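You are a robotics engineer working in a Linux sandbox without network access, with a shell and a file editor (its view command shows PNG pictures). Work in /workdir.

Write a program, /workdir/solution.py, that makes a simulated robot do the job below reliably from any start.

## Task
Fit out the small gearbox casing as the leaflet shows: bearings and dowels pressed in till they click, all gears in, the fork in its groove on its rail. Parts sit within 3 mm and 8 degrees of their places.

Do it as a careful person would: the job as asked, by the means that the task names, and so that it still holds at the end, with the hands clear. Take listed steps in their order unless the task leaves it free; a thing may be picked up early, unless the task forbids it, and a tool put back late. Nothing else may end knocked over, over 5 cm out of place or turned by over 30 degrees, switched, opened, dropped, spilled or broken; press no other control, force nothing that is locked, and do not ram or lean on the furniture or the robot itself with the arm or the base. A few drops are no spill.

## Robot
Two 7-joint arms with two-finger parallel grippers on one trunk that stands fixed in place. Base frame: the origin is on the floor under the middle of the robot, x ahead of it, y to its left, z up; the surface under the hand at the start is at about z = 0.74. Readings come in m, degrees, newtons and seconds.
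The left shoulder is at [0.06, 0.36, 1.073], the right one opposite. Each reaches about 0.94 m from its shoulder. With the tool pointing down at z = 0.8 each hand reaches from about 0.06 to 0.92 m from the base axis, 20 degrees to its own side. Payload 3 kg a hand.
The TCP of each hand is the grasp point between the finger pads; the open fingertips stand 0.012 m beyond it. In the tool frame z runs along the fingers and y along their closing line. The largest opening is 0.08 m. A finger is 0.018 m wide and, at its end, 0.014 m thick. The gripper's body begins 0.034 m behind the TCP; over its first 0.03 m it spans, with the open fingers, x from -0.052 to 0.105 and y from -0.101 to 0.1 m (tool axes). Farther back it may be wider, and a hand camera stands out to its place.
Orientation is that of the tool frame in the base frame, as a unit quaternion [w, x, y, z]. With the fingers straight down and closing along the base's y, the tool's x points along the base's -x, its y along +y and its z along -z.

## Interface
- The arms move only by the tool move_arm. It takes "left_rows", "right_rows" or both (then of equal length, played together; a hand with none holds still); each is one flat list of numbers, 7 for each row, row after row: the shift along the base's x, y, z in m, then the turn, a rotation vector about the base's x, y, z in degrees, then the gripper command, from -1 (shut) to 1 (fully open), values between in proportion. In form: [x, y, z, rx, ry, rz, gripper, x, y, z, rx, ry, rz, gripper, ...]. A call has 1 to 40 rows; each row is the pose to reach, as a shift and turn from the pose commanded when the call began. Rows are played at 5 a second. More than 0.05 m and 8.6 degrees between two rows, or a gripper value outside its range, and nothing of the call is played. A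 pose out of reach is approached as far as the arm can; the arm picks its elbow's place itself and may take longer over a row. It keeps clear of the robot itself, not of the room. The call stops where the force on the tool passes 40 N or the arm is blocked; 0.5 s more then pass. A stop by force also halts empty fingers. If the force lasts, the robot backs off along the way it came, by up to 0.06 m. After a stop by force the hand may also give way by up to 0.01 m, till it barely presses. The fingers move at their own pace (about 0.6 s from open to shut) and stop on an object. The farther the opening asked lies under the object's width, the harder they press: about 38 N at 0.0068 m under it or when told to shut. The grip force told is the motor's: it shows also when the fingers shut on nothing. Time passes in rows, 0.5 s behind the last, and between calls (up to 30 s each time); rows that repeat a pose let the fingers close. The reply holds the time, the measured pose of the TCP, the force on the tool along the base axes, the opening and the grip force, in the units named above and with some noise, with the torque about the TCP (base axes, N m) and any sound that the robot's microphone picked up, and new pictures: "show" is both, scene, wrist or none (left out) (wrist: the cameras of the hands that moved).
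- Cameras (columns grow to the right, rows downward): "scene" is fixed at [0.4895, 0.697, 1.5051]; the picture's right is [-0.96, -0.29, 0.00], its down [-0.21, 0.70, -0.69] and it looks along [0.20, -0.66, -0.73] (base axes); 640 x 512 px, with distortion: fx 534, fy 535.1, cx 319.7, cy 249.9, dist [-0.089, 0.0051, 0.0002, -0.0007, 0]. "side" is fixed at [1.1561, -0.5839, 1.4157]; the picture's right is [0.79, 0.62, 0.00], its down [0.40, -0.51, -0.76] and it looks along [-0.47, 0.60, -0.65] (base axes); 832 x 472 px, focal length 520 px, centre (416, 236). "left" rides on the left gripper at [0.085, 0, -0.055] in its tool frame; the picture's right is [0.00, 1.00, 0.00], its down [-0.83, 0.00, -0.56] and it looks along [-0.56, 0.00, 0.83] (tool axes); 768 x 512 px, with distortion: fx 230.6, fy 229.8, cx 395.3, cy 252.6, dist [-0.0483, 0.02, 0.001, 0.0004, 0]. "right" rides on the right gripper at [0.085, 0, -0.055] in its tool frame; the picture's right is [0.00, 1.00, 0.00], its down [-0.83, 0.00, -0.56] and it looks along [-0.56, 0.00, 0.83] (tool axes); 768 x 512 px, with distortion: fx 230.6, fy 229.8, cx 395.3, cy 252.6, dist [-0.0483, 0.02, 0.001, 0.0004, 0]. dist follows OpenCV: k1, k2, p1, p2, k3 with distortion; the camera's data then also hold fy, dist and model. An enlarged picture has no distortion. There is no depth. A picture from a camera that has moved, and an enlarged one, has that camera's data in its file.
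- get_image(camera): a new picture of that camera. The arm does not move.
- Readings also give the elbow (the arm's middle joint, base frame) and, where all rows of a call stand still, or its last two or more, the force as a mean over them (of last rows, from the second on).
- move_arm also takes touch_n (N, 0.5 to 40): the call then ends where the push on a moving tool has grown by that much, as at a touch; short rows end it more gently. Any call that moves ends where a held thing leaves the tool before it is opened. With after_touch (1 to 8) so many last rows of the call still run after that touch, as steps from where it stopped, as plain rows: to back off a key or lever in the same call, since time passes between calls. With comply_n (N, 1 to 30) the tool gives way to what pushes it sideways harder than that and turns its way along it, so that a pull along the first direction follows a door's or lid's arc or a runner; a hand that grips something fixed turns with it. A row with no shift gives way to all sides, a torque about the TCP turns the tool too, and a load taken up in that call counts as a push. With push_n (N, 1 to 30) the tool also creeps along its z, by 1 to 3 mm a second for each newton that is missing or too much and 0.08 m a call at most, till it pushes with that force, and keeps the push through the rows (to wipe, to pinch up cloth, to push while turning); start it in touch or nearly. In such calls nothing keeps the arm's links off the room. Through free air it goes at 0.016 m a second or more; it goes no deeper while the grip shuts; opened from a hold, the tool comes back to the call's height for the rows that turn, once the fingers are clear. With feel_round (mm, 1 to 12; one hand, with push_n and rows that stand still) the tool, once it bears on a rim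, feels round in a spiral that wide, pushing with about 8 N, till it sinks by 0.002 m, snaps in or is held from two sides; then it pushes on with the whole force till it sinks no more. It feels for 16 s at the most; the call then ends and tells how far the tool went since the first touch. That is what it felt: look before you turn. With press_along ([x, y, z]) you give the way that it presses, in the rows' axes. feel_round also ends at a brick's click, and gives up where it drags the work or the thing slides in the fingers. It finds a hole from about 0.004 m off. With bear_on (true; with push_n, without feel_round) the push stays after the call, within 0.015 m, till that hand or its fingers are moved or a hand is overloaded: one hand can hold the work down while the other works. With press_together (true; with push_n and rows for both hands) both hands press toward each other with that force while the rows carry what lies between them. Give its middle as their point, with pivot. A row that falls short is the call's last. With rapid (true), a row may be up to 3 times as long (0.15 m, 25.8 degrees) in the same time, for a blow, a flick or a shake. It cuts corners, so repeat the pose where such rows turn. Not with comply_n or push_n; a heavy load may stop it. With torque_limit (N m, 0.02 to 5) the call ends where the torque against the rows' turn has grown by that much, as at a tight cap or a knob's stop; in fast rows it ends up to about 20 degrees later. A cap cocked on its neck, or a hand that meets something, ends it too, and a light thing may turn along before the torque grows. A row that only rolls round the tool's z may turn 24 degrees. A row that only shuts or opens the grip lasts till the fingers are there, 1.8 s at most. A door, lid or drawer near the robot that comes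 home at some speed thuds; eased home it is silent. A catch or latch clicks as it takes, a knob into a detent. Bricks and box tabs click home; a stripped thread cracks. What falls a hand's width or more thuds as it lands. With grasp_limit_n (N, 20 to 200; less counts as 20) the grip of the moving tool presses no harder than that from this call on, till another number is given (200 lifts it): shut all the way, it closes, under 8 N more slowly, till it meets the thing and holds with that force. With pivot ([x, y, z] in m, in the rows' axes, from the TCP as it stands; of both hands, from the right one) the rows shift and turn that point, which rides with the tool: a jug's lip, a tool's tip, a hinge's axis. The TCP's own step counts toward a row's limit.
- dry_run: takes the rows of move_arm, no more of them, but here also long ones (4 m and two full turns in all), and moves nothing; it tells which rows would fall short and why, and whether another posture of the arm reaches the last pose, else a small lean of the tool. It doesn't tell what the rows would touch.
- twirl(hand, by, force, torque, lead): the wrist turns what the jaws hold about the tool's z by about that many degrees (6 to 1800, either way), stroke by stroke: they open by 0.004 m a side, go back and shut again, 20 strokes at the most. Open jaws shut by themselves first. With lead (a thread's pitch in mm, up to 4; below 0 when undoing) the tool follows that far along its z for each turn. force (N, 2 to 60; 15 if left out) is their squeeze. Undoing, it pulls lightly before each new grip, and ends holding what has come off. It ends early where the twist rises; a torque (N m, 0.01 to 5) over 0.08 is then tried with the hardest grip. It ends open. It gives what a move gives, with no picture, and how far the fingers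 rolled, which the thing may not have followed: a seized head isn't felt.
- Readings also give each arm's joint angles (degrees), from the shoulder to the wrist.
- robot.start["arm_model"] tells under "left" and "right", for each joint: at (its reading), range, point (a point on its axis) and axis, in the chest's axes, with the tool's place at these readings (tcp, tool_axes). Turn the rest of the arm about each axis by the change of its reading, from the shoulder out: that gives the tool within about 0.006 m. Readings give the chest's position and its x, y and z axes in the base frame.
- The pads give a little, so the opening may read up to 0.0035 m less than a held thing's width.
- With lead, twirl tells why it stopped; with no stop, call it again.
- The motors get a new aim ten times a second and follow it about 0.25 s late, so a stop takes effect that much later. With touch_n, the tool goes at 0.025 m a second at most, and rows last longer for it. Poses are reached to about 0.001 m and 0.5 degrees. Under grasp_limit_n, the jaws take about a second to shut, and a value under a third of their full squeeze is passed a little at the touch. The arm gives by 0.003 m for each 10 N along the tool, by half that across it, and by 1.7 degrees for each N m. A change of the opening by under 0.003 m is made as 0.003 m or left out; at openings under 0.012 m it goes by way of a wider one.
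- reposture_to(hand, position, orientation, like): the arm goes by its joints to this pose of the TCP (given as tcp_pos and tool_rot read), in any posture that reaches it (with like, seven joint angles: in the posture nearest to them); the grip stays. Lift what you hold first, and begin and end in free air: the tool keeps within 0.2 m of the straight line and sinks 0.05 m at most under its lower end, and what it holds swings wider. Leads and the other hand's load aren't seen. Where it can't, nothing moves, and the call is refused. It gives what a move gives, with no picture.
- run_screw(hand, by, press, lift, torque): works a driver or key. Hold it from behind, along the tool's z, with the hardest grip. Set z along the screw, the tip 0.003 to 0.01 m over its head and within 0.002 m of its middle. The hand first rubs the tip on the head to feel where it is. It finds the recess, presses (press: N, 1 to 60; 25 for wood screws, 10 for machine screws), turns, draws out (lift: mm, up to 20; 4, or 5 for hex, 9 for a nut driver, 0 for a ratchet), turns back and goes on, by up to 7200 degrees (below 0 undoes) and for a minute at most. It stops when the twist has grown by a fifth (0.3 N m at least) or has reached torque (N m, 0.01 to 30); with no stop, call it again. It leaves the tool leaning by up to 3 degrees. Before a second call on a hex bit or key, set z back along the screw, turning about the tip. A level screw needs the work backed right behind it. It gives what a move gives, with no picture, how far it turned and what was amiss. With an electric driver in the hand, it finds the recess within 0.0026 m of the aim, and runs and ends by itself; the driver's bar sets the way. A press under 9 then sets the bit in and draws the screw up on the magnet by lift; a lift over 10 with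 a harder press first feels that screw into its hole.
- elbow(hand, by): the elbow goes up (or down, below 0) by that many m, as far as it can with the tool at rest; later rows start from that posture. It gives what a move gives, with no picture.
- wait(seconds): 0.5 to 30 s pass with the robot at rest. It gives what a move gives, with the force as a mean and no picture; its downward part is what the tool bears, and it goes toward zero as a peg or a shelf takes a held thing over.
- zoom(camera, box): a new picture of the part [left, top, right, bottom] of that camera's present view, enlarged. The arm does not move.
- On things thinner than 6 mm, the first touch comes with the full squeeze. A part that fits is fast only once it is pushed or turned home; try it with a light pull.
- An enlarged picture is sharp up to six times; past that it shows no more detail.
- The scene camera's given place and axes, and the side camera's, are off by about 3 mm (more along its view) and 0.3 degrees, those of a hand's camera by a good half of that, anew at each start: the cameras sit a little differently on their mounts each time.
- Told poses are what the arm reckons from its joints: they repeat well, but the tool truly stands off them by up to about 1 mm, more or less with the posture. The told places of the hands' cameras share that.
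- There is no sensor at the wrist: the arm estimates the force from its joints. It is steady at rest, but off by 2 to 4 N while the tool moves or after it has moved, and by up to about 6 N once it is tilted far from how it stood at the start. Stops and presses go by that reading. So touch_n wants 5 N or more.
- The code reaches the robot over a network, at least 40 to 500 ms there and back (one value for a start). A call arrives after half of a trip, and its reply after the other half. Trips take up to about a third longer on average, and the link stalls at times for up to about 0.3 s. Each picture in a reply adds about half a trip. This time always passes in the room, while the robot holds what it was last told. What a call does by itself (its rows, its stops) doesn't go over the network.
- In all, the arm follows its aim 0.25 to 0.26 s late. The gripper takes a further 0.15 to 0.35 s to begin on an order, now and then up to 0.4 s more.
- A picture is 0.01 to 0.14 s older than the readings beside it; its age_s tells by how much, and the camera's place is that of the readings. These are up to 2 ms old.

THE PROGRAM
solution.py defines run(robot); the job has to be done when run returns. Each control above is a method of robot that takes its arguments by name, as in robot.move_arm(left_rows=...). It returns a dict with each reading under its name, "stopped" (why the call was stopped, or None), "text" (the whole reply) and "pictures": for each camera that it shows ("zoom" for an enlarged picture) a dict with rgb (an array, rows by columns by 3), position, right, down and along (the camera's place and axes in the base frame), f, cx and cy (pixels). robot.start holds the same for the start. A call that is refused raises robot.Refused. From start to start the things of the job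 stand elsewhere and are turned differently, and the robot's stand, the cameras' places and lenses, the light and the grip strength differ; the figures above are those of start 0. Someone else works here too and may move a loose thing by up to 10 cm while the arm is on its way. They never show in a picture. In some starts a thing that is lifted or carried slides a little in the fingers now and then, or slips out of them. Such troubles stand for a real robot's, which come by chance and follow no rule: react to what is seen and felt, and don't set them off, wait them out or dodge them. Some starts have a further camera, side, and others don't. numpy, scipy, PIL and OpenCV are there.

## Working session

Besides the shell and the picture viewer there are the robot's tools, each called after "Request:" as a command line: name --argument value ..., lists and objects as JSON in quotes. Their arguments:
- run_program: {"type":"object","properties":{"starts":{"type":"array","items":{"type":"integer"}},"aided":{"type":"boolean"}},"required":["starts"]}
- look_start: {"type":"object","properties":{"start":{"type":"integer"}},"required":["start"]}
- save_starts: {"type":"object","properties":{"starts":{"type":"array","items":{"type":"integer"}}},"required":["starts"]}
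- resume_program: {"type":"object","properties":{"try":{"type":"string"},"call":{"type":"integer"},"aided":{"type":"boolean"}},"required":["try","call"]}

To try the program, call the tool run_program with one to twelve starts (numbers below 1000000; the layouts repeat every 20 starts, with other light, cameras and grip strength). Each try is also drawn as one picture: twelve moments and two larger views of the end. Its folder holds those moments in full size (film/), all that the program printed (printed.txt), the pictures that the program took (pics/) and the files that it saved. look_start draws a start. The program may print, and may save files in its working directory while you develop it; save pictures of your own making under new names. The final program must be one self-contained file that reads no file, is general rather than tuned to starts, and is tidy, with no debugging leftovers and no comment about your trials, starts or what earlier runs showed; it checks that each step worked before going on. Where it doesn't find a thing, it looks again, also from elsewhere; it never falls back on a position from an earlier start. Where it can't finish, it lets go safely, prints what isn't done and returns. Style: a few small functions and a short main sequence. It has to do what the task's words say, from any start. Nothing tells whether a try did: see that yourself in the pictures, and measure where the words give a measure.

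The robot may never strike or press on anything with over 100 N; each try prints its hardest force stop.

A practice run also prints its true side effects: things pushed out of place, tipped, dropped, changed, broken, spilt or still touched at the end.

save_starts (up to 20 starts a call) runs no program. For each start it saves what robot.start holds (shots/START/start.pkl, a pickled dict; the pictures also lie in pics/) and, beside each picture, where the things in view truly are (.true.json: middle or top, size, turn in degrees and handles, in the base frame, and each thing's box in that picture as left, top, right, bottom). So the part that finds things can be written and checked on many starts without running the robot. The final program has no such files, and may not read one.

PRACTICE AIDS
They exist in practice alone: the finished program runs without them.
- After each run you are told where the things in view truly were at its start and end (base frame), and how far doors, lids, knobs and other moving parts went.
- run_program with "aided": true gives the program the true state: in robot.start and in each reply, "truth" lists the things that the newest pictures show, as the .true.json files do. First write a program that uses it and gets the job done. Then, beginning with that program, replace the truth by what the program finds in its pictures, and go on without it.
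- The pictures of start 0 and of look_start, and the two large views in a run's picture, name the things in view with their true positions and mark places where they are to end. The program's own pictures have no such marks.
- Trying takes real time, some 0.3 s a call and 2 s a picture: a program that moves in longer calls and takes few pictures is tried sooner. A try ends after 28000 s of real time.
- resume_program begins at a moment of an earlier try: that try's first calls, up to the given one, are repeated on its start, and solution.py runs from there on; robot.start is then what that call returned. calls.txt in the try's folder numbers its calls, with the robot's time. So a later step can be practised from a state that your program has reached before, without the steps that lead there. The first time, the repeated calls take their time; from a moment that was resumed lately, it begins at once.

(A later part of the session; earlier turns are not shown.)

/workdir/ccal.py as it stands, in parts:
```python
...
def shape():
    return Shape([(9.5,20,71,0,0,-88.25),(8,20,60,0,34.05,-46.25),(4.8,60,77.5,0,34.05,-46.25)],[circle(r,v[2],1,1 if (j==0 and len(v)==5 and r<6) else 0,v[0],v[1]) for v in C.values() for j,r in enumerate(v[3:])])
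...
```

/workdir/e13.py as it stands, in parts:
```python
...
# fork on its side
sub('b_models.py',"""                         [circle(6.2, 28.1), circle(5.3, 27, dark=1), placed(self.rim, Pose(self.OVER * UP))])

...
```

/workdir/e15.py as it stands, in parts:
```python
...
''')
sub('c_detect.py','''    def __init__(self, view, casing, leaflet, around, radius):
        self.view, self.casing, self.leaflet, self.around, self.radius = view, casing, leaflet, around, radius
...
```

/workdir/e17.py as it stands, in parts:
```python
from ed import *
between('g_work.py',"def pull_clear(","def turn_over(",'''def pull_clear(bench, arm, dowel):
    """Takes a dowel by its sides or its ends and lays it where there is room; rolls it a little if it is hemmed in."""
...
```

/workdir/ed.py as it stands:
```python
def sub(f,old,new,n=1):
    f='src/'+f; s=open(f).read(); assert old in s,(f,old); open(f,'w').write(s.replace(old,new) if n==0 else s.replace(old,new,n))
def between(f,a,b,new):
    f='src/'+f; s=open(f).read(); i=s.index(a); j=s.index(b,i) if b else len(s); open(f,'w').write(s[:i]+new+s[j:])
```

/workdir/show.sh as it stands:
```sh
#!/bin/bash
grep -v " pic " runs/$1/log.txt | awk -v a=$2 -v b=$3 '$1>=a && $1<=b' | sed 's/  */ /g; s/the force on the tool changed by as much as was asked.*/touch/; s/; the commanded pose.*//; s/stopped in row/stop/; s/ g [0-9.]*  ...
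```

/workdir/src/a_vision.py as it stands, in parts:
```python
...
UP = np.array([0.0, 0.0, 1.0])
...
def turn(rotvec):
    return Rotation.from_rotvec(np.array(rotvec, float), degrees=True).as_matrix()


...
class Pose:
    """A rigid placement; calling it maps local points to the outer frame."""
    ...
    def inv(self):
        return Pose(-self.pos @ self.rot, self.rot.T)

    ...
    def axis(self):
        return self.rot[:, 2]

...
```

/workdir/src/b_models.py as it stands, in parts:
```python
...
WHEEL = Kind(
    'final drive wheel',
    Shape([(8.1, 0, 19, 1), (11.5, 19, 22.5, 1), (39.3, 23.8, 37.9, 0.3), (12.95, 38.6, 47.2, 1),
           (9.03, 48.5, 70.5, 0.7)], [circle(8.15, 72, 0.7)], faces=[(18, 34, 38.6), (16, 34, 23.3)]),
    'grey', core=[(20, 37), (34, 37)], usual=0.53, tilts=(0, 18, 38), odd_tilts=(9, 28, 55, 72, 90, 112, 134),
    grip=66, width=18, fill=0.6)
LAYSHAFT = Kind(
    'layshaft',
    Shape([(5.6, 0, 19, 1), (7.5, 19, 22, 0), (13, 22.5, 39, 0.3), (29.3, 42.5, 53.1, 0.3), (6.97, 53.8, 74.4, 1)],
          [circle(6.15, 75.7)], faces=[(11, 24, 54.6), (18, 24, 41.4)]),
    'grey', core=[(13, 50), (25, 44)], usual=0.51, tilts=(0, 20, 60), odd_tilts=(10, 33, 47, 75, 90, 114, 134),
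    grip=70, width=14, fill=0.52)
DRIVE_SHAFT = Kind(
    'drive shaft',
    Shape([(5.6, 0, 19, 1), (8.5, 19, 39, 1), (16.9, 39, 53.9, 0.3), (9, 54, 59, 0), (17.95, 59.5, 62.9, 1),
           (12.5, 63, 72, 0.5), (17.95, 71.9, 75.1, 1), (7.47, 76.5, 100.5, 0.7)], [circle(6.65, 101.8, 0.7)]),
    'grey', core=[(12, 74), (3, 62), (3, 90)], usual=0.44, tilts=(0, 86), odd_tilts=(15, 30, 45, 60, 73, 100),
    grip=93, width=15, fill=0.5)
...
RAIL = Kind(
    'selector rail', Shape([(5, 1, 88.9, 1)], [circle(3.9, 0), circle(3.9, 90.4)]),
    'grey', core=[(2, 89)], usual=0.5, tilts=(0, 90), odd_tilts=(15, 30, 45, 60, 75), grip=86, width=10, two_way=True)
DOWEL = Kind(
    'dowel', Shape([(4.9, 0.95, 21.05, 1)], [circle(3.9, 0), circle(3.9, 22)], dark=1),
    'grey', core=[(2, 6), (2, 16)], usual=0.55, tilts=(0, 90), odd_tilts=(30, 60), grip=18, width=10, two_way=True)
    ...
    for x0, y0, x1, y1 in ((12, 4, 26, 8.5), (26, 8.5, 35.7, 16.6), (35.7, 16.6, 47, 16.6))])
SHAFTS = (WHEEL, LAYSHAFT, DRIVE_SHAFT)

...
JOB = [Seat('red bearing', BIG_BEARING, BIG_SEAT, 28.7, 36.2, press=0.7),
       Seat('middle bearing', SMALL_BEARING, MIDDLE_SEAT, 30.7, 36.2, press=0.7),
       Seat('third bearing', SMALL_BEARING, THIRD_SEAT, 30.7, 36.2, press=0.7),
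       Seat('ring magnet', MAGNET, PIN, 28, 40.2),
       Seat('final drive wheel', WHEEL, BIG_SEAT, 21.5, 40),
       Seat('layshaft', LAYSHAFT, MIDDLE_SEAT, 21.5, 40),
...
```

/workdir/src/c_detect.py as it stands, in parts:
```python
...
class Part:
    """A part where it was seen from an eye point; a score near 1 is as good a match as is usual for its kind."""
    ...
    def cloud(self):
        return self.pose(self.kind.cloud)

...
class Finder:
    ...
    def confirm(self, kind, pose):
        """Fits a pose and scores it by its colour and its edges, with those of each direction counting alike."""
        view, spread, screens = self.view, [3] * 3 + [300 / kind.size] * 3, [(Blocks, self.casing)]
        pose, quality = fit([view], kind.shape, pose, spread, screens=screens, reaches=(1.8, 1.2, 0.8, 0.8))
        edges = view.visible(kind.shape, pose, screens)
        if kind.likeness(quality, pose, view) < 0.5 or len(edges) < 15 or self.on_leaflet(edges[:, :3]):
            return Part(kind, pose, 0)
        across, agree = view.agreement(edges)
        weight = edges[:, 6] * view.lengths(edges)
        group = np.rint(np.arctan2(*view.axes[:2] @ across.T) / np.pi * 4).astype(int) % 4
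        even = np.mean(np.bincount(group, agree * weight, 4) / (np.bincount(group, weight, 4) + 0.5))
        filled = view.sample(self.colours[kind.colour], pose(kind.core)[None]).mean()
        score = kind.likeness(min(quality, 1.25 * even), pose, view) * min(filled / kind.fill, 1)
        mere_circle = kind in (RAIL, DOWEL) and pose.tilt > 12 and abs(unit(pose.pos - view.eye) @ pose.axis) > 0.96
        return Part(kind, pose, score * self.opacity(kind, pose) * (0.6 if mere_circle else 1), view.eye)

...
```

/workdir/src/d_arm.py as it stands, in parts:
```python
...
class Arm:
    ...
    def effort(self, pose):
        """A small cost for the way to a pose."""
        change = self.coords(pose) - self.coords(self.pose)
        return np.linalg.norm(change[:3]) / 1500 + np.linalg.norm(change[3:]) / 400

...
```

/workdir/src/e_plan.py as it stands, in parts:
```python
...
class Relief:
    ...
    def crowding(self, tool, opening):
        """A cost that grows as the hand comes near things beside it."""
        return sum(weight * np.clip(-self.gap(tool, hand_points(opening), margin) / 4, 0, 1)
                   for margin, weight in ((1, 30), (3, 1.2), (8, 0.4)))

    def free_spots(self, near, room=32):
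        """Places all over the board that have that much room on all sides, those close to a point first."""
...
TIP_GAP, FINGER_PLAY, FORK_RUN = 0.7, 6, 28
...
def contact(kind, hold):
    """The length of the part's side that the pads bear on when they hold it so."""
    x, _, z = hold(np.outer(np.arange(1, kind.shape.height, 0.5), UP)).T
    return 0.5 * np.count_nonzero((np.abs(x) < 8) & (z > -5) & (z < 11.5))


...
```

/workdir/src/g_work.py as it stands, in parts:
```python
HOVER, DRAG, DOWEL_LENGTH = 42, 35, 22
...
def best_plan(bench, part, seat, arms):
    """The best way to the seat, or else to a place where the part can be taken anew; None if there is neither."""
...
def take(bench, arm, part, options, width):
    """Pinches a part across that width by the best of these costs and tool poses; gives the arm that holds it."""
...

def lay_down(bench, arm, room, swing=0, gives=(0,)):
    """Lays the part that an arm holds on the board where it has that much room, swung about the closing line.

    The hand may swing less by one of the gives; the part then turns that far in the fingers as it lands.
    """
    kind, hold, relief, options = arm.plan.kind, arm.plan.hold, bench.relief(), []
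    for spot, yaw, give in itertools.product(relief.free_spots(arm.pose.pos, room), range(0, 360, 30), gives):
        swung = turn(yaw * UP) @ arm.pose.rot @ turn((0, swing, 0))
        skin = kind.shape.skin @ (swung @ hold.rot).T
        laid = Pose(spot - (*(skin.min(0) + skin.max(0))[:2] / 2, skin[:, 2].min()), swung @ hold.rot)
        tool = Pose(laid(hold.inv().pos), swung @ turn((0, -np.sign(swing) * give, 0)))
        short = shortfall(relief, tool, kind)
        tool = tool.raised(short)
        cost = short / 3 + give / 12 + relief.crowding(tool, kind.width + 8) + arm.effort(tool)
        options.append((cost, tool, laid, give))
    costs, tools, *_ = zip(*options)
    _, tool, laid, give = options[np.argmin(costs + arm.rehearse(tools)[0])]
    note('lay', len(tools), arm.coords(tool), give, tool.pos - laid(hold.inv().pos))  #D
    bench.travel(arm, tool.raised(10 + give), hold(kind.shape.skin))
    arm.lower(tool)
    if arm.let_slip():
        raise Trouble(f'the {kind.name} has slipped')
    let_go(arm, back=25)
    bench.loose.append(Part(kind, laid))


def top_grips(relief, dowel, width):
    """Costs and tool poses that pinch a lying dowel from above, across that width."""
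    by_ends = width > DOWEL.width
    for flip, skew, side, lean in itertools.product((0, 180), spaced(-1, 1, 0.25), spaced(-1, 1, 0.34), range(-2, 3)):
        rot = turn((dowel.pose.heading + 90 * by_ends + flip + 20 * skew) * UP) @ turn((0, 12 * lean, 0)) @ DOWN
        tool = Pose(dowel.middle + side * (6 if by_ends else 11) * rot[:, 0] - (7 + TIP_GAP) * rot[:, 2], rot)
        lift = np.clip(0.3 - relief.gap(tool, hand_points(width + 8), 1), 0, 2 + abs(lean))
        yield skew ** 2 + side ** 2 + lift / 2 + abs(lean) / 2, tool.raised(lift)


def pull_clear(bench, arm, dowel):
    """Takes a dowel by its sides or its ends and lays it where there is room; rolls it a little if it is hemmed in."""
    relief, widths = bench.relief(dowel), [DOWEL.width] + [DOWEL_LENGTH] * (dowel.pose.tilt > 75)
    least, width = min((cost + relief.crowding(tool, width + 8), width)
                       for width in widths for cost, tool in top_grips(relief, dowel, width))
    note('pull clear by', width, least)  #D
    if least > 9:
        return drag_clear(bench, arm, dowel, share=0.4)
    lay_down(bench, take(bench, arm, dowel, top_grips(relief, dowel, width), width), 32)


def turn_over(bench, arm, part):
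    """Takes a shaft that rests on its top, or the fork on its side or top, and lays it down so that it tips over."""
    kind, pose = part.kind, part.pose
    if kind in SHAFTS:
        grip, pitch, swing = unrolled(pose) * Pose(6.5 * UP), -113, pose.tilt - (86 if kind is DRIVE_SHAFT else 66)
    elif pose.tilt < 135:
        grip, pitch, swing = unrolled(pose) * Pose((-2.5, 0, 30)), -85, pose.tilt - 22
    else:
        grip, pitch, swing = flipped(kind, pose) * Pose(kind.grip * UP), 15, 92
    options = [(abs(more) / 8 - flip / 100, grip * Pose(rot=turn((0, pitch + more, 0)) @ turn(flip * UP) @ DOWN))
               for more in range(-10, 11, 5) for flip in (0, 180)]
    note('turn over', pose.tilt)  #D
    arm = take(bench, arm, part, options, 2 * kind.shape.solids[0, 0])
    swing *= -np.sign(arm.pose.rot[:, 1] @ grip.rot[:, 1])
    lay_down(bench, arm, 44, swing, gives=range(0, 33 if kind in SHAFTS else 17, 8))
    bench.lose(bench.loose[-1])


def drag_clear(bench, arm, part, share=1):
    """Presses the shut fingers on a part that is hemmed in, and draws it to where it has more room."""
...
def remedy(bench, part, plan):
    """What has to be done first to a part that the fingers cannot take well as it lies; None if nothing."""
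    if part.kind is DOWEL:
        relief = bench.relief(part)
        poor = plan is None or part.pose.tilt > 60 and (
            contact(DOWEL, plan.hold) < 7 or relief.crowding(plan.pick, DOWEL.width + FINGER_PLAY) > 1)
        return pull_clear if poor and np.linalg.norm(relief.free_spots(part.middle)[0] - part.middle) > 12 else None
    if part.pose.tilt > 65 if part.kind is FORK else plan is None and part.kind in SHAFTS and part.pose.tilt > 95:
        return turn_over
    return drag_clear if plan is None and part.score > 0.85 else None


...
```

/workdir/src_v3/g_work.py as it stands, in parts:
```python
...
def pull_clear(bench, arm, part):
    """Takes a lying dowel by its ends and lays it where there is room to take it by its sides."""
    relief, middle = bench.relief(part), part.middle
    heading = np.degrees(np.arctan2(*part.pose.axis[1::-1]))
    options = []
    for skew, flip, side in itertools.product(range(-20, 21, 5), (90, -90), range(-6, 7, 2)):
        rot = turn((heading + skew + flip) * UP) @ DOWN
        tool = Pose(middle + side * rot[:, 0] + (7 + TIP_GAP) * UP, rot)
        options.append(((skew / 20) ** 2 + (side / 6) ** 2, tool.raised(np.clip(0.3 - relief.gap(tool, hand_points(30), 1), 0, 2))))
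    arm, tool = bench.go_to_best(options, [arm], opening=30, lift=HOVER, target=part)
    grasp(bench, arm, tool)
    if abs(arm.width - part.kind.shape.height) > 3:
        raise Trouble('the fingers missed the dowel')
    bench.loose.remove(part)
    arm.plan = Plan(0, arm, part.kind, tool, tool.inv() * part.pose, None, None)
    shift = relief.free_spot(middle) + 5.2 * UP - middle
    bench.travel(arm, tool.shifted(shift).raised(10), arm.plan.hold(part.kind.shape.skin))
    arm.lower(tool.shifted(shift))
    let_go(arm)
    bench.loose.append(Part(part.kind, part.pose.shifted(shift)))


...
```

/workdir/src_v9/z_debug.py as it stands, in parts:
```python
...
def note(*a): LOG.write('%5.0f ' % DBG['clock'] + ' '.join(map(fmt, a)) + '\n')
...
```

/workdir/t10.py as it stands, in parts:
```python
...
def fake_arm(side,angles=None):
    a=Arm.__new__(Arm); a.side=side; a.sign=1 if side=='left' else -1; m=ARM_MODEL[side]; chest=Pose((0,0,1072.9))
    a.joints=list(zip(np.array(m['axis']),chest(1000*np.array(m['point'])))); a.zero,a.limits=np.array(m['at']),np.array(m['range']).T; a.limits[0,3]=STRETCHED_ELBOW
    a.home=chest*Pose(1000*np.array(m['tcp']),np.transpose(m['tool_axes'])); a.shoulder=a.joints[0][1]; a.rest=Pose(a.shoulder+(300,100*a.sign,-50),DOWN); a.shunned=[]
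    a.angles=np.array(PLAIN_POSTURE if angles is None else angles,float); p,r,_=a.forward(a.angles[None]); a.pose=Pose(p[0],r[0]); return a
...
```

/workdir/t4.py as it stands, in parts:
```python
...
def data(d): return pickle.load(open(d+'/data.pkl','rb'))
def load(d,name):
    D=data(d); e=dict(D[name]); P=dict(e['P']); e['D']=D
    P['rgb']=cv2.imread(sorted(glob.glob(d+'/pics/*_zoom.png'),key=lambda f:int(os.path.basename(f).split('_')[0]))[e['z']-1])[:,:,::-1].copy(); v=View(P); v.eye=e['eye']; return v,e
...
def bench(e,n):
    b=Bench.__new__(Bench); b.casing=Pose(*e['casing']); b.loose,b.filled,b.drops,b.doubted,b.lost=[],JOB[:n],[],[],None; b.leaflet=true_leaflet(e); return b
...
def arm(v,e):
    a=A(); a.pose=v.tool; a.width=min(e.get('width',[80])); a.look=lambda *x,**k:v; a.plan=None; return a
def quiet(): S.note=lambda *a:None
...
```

```bash
cd /workdir; cp -r src src_v10; cat > e18.py <<'E'
from ed import *
sub('g_work.py','''def top_grips(relief, dowel, width):
    """Costs and tool poses that pinch a lying dowel from above, across that width."""
    by_ends = width > DOWEL.width
''','''def top_grips(relief, rod, width):
    """Costs and tool poses that pinch a lying rod from above, across that width."""
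    by_ends, middle = width > rod.kind.width, rod.cloud.mean(0)
''')
sub('g_work.py','turn((dowel.pose.heading + 90','turn((rod.pose.heading + 90')
sub('g_work.py','Pose(dowel.middle + side','Pose(middle + side')
between('g_work.py','def pull_clear','def turn_over','''def pull_clear(bench, arm, rod):
    """Takes a rod by its sides or its ends and lays it where there is room; rolls it a little if it is hemmed in."""
    relief, widths = bench.relief(rod), [rod.kind.width] + [DOWEL_LENGTH] * (rod.kind is DOWEL and rod.pose.tilt > 75)
    least, width = min((cost + relief.crowding(tool, width + 8), width)
                       for width in widths for cost, tool in top_grips(relief, rod, width))
    note('pull clear by', width, least)  #D
    if least > 9:
        return drag_clear(bench, arm, rod, share=0.4)
    lay_down(bench, take(bench, arm, rod, top_grips(relief, rod, width), width), 27 + rod.kind.size / 4)


''')
between('g_work.py','    if part.kind is DOWEL:\n        relief = bench.relief(part)','    if part.pose.tilt > 65 if','''    if part.kind is DOWEL and plan and part.pose.tilt > 60:
        relief = bench.relief(part)
        poor = contact(DOWEL, plan.hold) < 7 or relief.crowding(plan.pick, DOWEL.width + FINGER_PLAY) > 1
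        return pull_clear if poor and np.linalg.norm(relief.free_spots(part.middle)[0] - part.middle) > 12 else None
    if part.kind in RODS:
        return pull_clear if plan is None and part.score > 0.75 else None
''')
sub('g_work.py','''        cost = short / 3 + give / 12 + relief.crowding(tool, kind.width + 8) + arm.effort(tool)
''','''        crosswise = (kind in RODS) * abs(laid.axis[1])
        cost = short / 3 + give / 12 + crosswise + relief.crowding(tool, kind.width + 8) + arm.effort(tool)
''')
sub('g_work.py','''    The hand may swing less by one of the gives; the part then turns that far in the fingers as it lands.
''','''    The hand may swing less by one of the gives; the part then turns that far in the fingers as it lands. A rod is laid
    to point at the robot, as it is easiest to take so.
''')
sub('b_models.py','SHAFTS = (WHEEL, LAYSHAFT, DRIVE_SHAFT)','SHAFTS, RODS = (WHEEL, LAYSHAFT, DRIVE_SHAFT), (RAIL, DOWEL)')
sub('c_detect.py','kind in (RAIL, DOWEL)','kind in RODS')
E
python e18.py; cat ed.py; python build.py; grep -n "RAIL, DOWEL\|DOWEL, RAIL" src/*.py; export OMP_NUM_THREADS=1 OPENBLAS_NUM_THREADS=1; cat > t22.py <<'E'
from t10 import *
quiet(); S.note_plan=lambda *a:None
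E=[]
for d in sorted(glob.glob('runs/031_start*')):
    D=pickle.load(open(d+'/data.pkl','rb'))
    k=[n for n in D if 'seen' in n][3]; e=dict(D[k]); e['D']=D; E.append(bench(e,0))
arms=[fake_arm('left'),fake_arm('right')]
for n in (9,10,11):
    seat=JOB[n]; kind=seat.kind
    for b in E[:6]:
        b.filled=JOB[:n]; b.arms=arms; b.loose=[]
        out=[]
        for spot in b.relief().free_spots(b.casing((0,-100,0)),27+kind.size/4)[::2]:
            pose=Pose(spot+5*UP,turn((0,90,0)))*Pose(-kind.shape.height/2*UP); p=Part(kind,pose); b.loose=[p]
            pl=best_plan(b,p,seat,arms); out.append('%d,%d:%s'%(*b.casing.inv()(spot)[:2],'NONE' if pl is None else '%.1f'%pl.cost))
        print(seat.name,b.casing.pos[:2].round(),' '.join(out),flush=True)
E
python t22.py
```

```text
def sub(f,old,new,n=1):
    f='src/'+f; s=open(f).read(); assert old in s,(f,old); open(f,'w').write(s.replace(old,new) if n==0 else s.replace(old,new,n))
def between(f,a,b,new):
    f='src/'+f; s=open(f).read(); i=s.index(a); j=s.index(b,i) if b else len(s); open(f,'w').write(s[:i]+new+s[j:])
2047 lines
src/b_models.py:99:SHAFTS, RODS = (WHEEL, LAYSHAFT, DRIVE_SHAFT), (RAIL, DOWEL)
selector rail [675. -95.] 46,-167:6.3 -49,-177:2.9 36,-206:3.4 -125,-98:3.1 -106,-197:2.9
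selector rail [726.   5.] 46,-167:9.4 -1,-187:3.1 36,-206:3.5 -125,-98:3.1 -97,-197:3.0
selector rail [625. -45.] 46,-167:3.6 -49,-177:2.9 36,-206:3.4 -125,-98:3.2 -106,-197:3.0
selector rail [675.  56.] 46,-167:7.2 -49,-177:3.0 36,-206:3.5 -125,-98:3.2 -106,-197:3.1
selector rail [676. -95.] 46,-167:6.3 -49,-177:2.9 36,-206:3.4 -125,-98:3.1 -106,-197:2.9
selector rail [624.   4.] 46,-167:3.6 -49,-177:3.1 36,-206:3.4 -125,-98:3.2 -106,-197:3.1
far dowel [675. -95.] 29,-159:NONE -49,-159:3.0 59,-179:3.1 -89,-149:3.0 -109,-99:3.0 39,-219:3.0 -10,-229:3.0 -109,-179:2.9 -129,-19:3.1 -129,-209:2.9 -109,59:4.3
far dowel [726.   5.] 29,-159:NONE -49,-159:4.1 59,-179:3.2 -89,-149:4.3 -109,-99:4.2 39,-219:3.1 -10,-229:3.0 -109,-179:3.0 -129,-19:3.1 -129,-209:3.0 -109,59:3.1
far dowel [625. -45.] 29,-159:NONE -49,-159:3.9 59,-179:3.1 -89,-149:4.2 -109,-99:4.6 39,-219:3.0 -10,-229:3.0 -109,-179:3.1 -129,-19:3.1 -129,-209:3.0 -109,59:4.6
far dowel [675.  56.] 29,-159:NONE -49,-159:4.5 59,-179:3.3 -89,-149:4.4 -109,-99:4.5 39,-219:3.2 -10,-229:4.5 -109,-179:3.2 -129,-19:3.2 -129,-209:3.2 -109,59:3.1
far dowel [676. -95.] 29,-159:NONE -49,-159:3.0 59,-179:3.1 -89,-149:3.0 -109,-99:3.0 39,-219:3.0 -10,-229:3.0 -109,-179:2.9 -129,-19:3.1 -129,-209:2.9 -109,59:4.3
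far dowel [624.   4.] 29,-159:NONE -49,-159:3.6 59,-179:3.3 -89,-149:3.9 -109,-99:4.3 39,-219:3.1 -10,-229:3.6 -109,-179:4.3 -129,-19:3.2 -129,-209:4.7 -109,59:3.2
near dowel [675. -95.] 29,-159:NONE -49,-159:3.0 59,-179:3.1 -89,-149:3.0 -109,-99:3.0 39,-219:3.0 -10,-229:3.0 -109,-179:2.9 -129,-19:3.1 -129,-209:2.9 -109,59:3.1
near dowel [726.   5.] 29,-159:NONE -49,-159:3.1 59,-179:3.2 -89,-149:3.0 -109,-99:3.1 39,-219:3.1 -10,-229:3.0 -109,-179:3.0 -129,-19:3.1 -129,-209:3.0 -109,59:3.1
near dowel [625. -45.] 29,-159:NONE -49,-159:3.0 59,-179:3.1 -89,-149:3.1 -109,-99:3.1 39,-219:3.0 -10,-229:3.0 -109,-179:3.1 -129,-19:3.1 -129,-209:3.0 -109,59:3.1
near dowel [675.  56.] 29,-159:NONE -49,-159:3.2 59,-179:3.3 -89,-149:3.1 -109,-99:3.1 39,-219:3.2 -10,-229:3.1 -109,-179:3.2 -129,-19:3.2 -129,-209:3.2 -109,59:3.1
near dowel [676. -95.] 29,-159:NONE -49,-159:3.0 59,-179:3.1 -89,-149:3.0 -109,-99:3.0 39,-219:3.0 -10,-229:3.0 -109,-179:2.9 -129,-19:3.1 -129,-209:2.9 -109,59:3.1
near dowel [624.   4.] 29,-159:NONE -49,-159:3.1 59,-179:3.3 -89,-149:3.2 -109,-99:3.2 39,-219:3.1 -10,-229:3.1 -109,-179:3.2 -129,-19:3.2 -129,-209:3.2 -109,59:3.2
```

```bash
cd /workdir; cat > e19.py <<'E'
from ed import *
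sub('g_work.py','def lay_down(bench, arm, room, swing=0, gives=(0,)):','def lay_down(bench, arm, swing=0, gives=(0,)):')
sub('g_work.py','on the board where it has that much room, swung','on the board where it has room, swung')
sub('g_work.py','relief.free_spots(arm.pose.pos, room)','relief.free_spots(arm.pose.pos, 44)')
sub('g_work.py',', width), 27 + rod.kind.size / 4)',', width))')
sub('g_work.py','lay_down(bench, arm, 44, swing,','lay_down(bench, arm, swing,')
E
python e19.py; python build.py; export OMP_NUM_THREADS=1 OPENBLAS_NUM_THREADS=1; sed -i 's/27+kind.size\/4)\[::2\]/44)/; s/for n in (9,10,11)/for n in (9,10)/; s/E\[:6\]/E[:4]/' t22.py; python t22.py; python build.py x6.py
```

```text
2047 lines
selector rail [675. -95.] 29,-169:6.2 -10,-179:3.0 -49,-169:2.9 59,-189:7.2 -89,-159:2.9 9,-209:3.0 -119,-99:3.1 -69,-199:2.9 -119,-139:3.1 -129,-59:3.1 -109,-189:2.9 -129,9:3.1 -129,49:3.2
selector rail [726.   5.] 29,-169:3.8 -10,-179:3.0 -49,-169:3.0 59,-189:NONE -89,-159:3.0 9,-209:3.1 -119,-99:3.1 -69,-199:3.0 -119,-139:3.0 -129,-59:3.2 -109,-189:3.0 -129,9:3.2 -129,49:3.2
selector rail [625. -45.] 29,-169:3.5 -10,-179:3.0 -49,-169:2.9 59,-189:5.9 -89,-159:3.1 9,-209:3.0 -119,-99:3.1 -69,-199:3.0 -119,-139:3.1 -129,-59:3.2 -109,-189:3.0 -129,9:3.2 -129,49:3.2
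selector rail [675.  56.] 29,-169:6.7 -10,-179:3.0 -49,-169:3.0 59,-189:8.4 -89,-159:3.1 9,-209:3.0 -119,-99:3.1 -69,-199:3.0 -119,-139:3.1 -129,-59:3.2 -109,-189:3.1 -129,9:3.2 -129,49:3.2
far dowel [675. -95.] 29,-169:3.9 -10,-179:NONE -49,-169:3.0 59,-189:3.1 -89,-159:3.0 9,-209:3.0 -119,-99:3.0 -69,-199:2.9 -119,-139:3.0 -129,-59:3.1 -109,-189:2.9 -129,9:3.1 -129,49:3.1
far dowel [726.   5.] 29,-169:3.9 -10,-179:NONE -49,-169:4.2 59,-189:3.2 -89,-159:4.3 9,-209:3.1 -119,-99:4.3 -69,-199:4.4 -119,-139:4.5 -129,-59:4.1 -109,-189:3.0 -129,9:3.1 -129,49:3.1
far dowel [625. -45.] 29,-169:3.9 -10,-179:NONE -49,-169:4.0 59,-189:3.0 -89,-159:4.3 9,-209:3.0 -119,-99:3.1 -69,-199:4.2 -119,-139:3.1 -129,-59:3.1 -109,-189:3.1 -129,9:3.1 -129,49:3.2
far dowel [675.  56.] 29,-169:3.9 -10,-179:NONE -49,-169:4.5 59,-189:3.2 -89,-159:4.4 9,-209:3.2 -119,-99:4.6 -69,-199:4.5 -119,-139:3.1 -129,-59:3.2 -109,-189:3.2 -129,9:3.2 -129,49:3.2
2060 lines
```

Request:
resume_program --try "031_start187" --call 358 --aided true

```text
start 187: the program ran to its end; ended at 950 s after 148 calls; force stops 1, the hardest at 40 N; side effects: none; picture: runs/035_start187/film.png
truly, at the start (base frame, m): ring magnet middle [0.56, -0.198, 0.757], turned 141.0 degrees; final drive wheel middle [0.585, 0.155, 0.789], turned -90.0 degrees; two-gear layshaft middle [0.69, 0.075, 0.791], turned -90.0 degrees; reverse gear middle [0.733, -0.287, 0.758], turned 78.0 degrees; grooved drive shaft middle [0.64, 0.233, 0.79], turned 141.0 degrees; bronze selector fork middle [0.682, -0.379, 0.763], turned 35.0 degrees; selector rail middle [0.58, 0.065, 0.797], turned -90.0 degrees; red-sealed bearing middle [0.549, -0.099, 0.758], turned 76.0 degrees; small sealed bearing middle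 [0.55, -0.29, 0.757], turned -90.0 degrees; small sealed bearing middle [0.661, -0.277, 0.757], turned -35.0 degrees; locating dowel middle [0.63, -0.346, 0.757], turned -177.0 degrees; locating dowel middle [0.638, -0.447, 0.745], turned -118.0 degrees; casing parts board middle [0.64, -0.1, 0.756], turned -90.0 degrees; small gearbox casing middle [0.673, -0.099, 0.785], turned -90.0 degrees
truly, at the end (base frame, m): ring magnet middle [0.632, -0.117, 0.773], turned 141.0 degrees; final drive wheel middle [0.676, -0.043, 0.797], turned -91.0 degrees; two-gear layshaft middle [0.675, -0.095, 0.799], turned -90.0 degrees; reverse gear middle [0.709, -0.14, 0.807], turned 3.0 degrees; grooved drive shaft middle [0.675, -0.14, 0.812], turned 72.0 degrees; bronze selector fork middle [0.675, -0.162, 0.826], turned -90.0 degrees; selector rail middle [0.676, -0.182, 0.817], turned -135.0 degrees; small sealed bearing middle [0.675, -0.095, 0.775], turned -30.0 degrees; small sealed bearing middle [0.675, -0.141, 0.775], turned -20.0 degrees; locating dowel middle [0.62, -0.199, 0.797], turned -139.0 degrees; locating dowel middle [0.738, -0.008, 0.797], turned -118.0 degrees; small gearbox casing middle [0.673, -0.099, 0.785], turned -90.0 degrees; casing parts board middle [0.64, -0.1, 0.756], turned -90.0 degrees; gearbox leaflet middle [0.942, -0.193, 0.873], turned -106.0 degrees
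near dowel: the hand was stopped on its way
near dowel: the fingers missed the dowel
True
WRONG red bearing 999.0 0
fitted 12 clock 948.2 cpu 46 calls 143
```

```bash
cd /workdir; ./show.sh 035_start187 700 950 170 | grep -v "refit\|=====" | head -70
```

```text
 702 seen 
 713 seen dowel 0.79 (-39.0 -116.3 17.1) t90
 717 seen dowel 0.73 (-38.4 -114.3 16.3) t105
 720 seen 
 724 seen 
 739 seen 
 743 seen 
 755 seen dowel 0.93 (-38.8 -116.2 16.0) t80
 755 plan none
 760 close dowel 0.92 (-0.08 0.19 0.59) 83.36
 760 part est (636.1 -210.2 756.8) tilt 90.00 low 0.07 est-true (0.10 0.83 -0.16) true tilt 90.00
 760 pull clear by 10.00 32.60
 765 drag (2.73 -13.7 0.00) (638.4 -222.0 784.6 29.4 5.9 30.0)
 767 mv r 9 touch_n at (638.4 -222.0 784.6) err (0.61 -0.34 0.12) 0.00 F (1.30 -1.10 -1.70) w 0.00 
 769 mv r 5 push_n,press_along at (641.0 -223.8 772.7) err (2.61 -1.84 -12.0) 0.00 F (3.60 -1.80 8.8) w 0.00 
 771 mv r 6 push_n,press_along at (640.5 -230.5 770.0) err (-3.23 7.0 -2.70) 0.00 F (-4.80 9.3 9.4) w 0.00 
 773 mv r 4 at (641.3 -236.4 808.0) err (0.80 -5.9 -4.00) 0.00 F (2.50 -1.30 -2.20) w 0.00 
 776 seen dowel 0.97 (-40.9 -119.9 15.1) t93
 776 plan none
 781 close wide 0.77
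 781 close dowel 0.82 (0.14 0.30 1.56) 90.29
 781 part est (633.6 -214.0 757.4) tilt 90.00 low 0.79 est-true (-0.43 -0.02 0.35) true tilt 90.00
 781 pull clear by 10.00 32.60
 788 drag (-7.8 -11.6 0.00) (626.9 -223.9 775.1 0.00 -0.00 -90.0)
 791 mv r 9 touch_n at (626.9 -223.9 775.1) err (0.58 -0.18 0.28) 0.00 F (0.40 0.60 2.10) w 0.00 
 793 mv r 5 push_n,press_along at (627.3 -224.0 773.7) err (0.38 -0.08 -1.42) 0.00 F (-2.30 0.90 6.5) w 0.00 
 795 mv r 6 push_n,press_along at (619.4 -235.6 768.0) err (-0.12 0.04 -5.7) 0.00 F (-0.50 -0.80 0.70) w 0.00 
 802 seen dowel 0.98 (-44.4 -125.2 16.1) t89
 802 plan none
 805 close wide 0.82
 805 close dowel 0.82 (-0.45 0.18 0.99) 89.70
 805 part est (630.6 -219.3 756.7) tilt 90.00 low 0.16 est-true (-0.35 0.75 -0.33) true tilt 90.00
 805 pull clear by 22.00 4.54
 815 mv r 6 touch_n at (628.1 -226.1 765.5) err (-0.53 -0.69 0.18) 0.00 F (0.20 0.30 0.40) w 30.50 
 817 lay 156.00 (616.9 -291.1 765.9 11.8 2.00 99.6) 0.00 (0.00 0.00 0.65)
 822 mv r 6 touch_n at (616.9 -291.1 765.9) err (-0.42 -0.31 0.18) 0.00 F (0.80 0.30 0.60) w 21.10 
 832 seen dowel 1.16 (-60.1 -189.5 15.3) t89
 832 plan 2.8 r pick(y5 t9) place(y-75 t80) -> near dowel contact 10.0
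 836 close dowel 0.97 (0.03 0.20 1.29) 89.97
 836 part est (614.7 -283.6 757.0) tilt 90.00 low 0.24 est-true (-0.27 0.39 -0.03) true tilt 90.00
 836 plan 2.7 r pick(y5 t15) place(y-75 t75) -> near dowel contact 12.5
 840 mv r 6 touch_n at (607.8 -284.2 766.4) err (0.03 0.17 0.02) 0.00 F (0.80 -0.30 1.00) w 15.90 
 841 mv r 2 at (607.6 -283.9 768.0) err (-0.17 0.27 1.52) 0.00 F (-0.80 0.20 3.50) w 8.40 
 843 mv r 18 at (608.0 -282.6 832.5) err (-11.4 -60.5 -21.4) 93.00 F (-0.40 -1.20 1.90) w 0.00 stop 5 (right hand): the held thing left the tool
 843 !! again: the hand was stopped on its way
 843 !! the hand was stopped on its way
 848 seen dowel 0.96 (-58.5 -191.2 21.8) t39
 854 seen dowel 1.07 (-57.9 -191.4 20.4) t41
 854 plan none
 856 close wide 0.49
 856 close dowel 0.64 (0.65 0.32 -4.00) 71.85
 856 part est (619.0 -285.2 755.4) tilt 72.48 low -4.13 est-true (-0.03 0.81 -1.63) true tilt 90.00
 856 pull clear by 10.00 0.63
 864 mv r 6 touch_n at (618.8 -285.8 764.1) err (-0.23 -0.65 -0.06) 0.00 F (0.40 -1.30 3.30) w 18.10 stop 6 (right hand): the force on the tool passed its limit at 40 N (
 866 mv r 2 touch_n at (619.0 -285.2 764.1) err (-0.33 0.75 -0.06) 0.00 F (0.40 -1.40 2.20) w 18.10 
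 867 lay 168.00 (615.3 -284.0 768.7 0.00 -0.00 -8.7) 0.00 (0.00 0.00 0.50)
 872 mv r 6 touch_n at (615.3 -284.0 768.7) err (-0.24 -0.47 0.31) 0.00 F (-0.10 -1.10 1.30) w 8.60 
 878 seen dowel 1.06 (-61.9 -191.1 21.6) t41
 878 plan 3.0 r pick(y-12 t21) place(y-15 t20) -> near dowel contact 10.0
 883 close wide 0.75
 883 close dowel 0.75 (0.43 0.27 -1.14) 38.68
 883 part est (613.5 -285.0 760.6) tilt 38.28 low -2.30 est-true (-1.46 1.00 3.57) true tilt 90.00
 883 plan 3.1 r pick(y-11 t8) place(y90 t30) -> near dowel contact 10.0
 889 mv r 6 touch_n at (617.8 -285.8 771.6) err (-0.18 0.11 0.22) 0.00 F (-0.40 -0.80 1.70) w 16.50 
 890 mv r 2 at (618.6 -285.6 774.5) err (0.82 0.21 2.82) 0.00 F (-0.20 -1.70 7.0) w 0.00 
 890 !! the fingers missed the dowel
 894 mv r 4 at (617.0 -285.2 813.8) err (-1.60 0.40 -2.70) 0.00 F (0.30 -0.10 -0.50) w 8.10 
 898 seen dowel 0.98 (-60.7 -192.2 20.0) t55; dowel 0.71 (-23.3 -71.0 30.2) t34
 907 seen dowel 1.02 (-60.1 -191.4 14.8) t90
 907 plan 2.9 r pick(y-9 t5) place(y-75 t85) -> near dowel contact 12.0
```

```bash
cd /workdir; ls runs/035_start187/pics | head -5; ls runs/035_start187/pics/*_zoom.png | wc -l;  ls runs/034_start187/pics/*_zoom.png | wc -l; python - <<'E'
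import pickle
for d in ('034','035'):
    D=pickle.load(open(f'/workdir/runs/{d}_start187/data.pkl','rb')); print(max(e['z'] for e in D.values()))
E
sed -n '/^def fit/,/^$/p' src/a_vision.py; sed -n '/^def fit/,$p' src/a_vision.py | head -60; ls runs/034_start187/pics/ | sed -n 1,40p | tr '\n' ' '
```

```text
406_zoom.json
406_zoom.png
407_left.json
407_left.png
408_right.json
39
152
151
38
def fit(views, shape, pose, spread, frame=None, screens=(), reaches=(1.2, 0.7, 0.4, 0.3)):
    """Refines a pose on the pictures' edges; spread says how far it may be off along and about the frame's axes.

def fit(views, shape, pose, spread, frame=None, screens=(), reaches=(1.2, 0.7, 0.4, 0.3)):
    """Refines a pose on the pictures' edges; spread says how far it may be off along and about the frame's axes.

    Returns the pose and the share of the shape's edges that the pictures bear out.
    """
    frame = frame or Pose(pose((0, 0, shape.height / 2)))
    now, x = pose, np.zeros(6)
    for reach in reaches:
        rows = []
        for view in views:
            edges = view.visible(shape, now, screens)
            if len(edges) > 5:
                across, off, clear = view.find_edges(edges, reach)
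                lever = np.radians(np.cross(edges[:, :3] - frame.pos, across))
                slopes = np.c_[across @ frame.rot, lever @ frame.rot]
                blur = max(0.5 * reach, 0.7 / view.scale(frame.pos))
                rows.append(np.c_[slopes, off + slopes @ x, clear, edges[:, 6], blur / edges[:, 6]])
        if not rows:
            return pose, 0
        rows = np.vstack(rows)
        slopes, (off, clear, weight, slack) = rows[:, :6], rows[:, 6:].T
        for _ in range(5):
            agree = clear / (1 + ((off - slopes @ x) / slack) ** 2)
            weighted = slopes.T * agree / (2 * slack) ** 2
            x = np.linalg.solve(weighted @ slopes + np.diag(1 / np.square(spread)), weighted @ off)
        now = frame * Pose(x[:3], turn(x[3:])) * frame.inv() * pose
    return now, agree @ weight / weight.sum() * np.mean([view.plainness(shape, now, screens) for view in views])


def by_quality(result):
    return result[1]


def cheapest(options):
    return min(options, key=lambda option: option[0])
406_zoom.json 406_zoom.png 407_left.json 407_left.png 408_right.json 408_right.png 411_zoom.json 411_zoom.png 412_zoom.json 412_zoom.png 414_zoom.json 414_zoom.png 417_zoom.json 417_zoom.png 419_zoom.json 419_zoom.png 421_zoom.json 421_zoom.png 423_zoom.json 423_zoom.png 426_zoom.json 426_zoom.png 428_zoom.json 428_zoom.png 431_zoom.json 431_zoom.png 434_zoom.json 434_zoom.png 438_zoom.json 438_zoom.png 441_zoom.json 441_zoom.png 444_zoom.json 444_zoom.png 447_zoom.json 447_zoom.png 449_zoom.json 449_zoom.png 457_zoom.json 457_zoom.png 
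```

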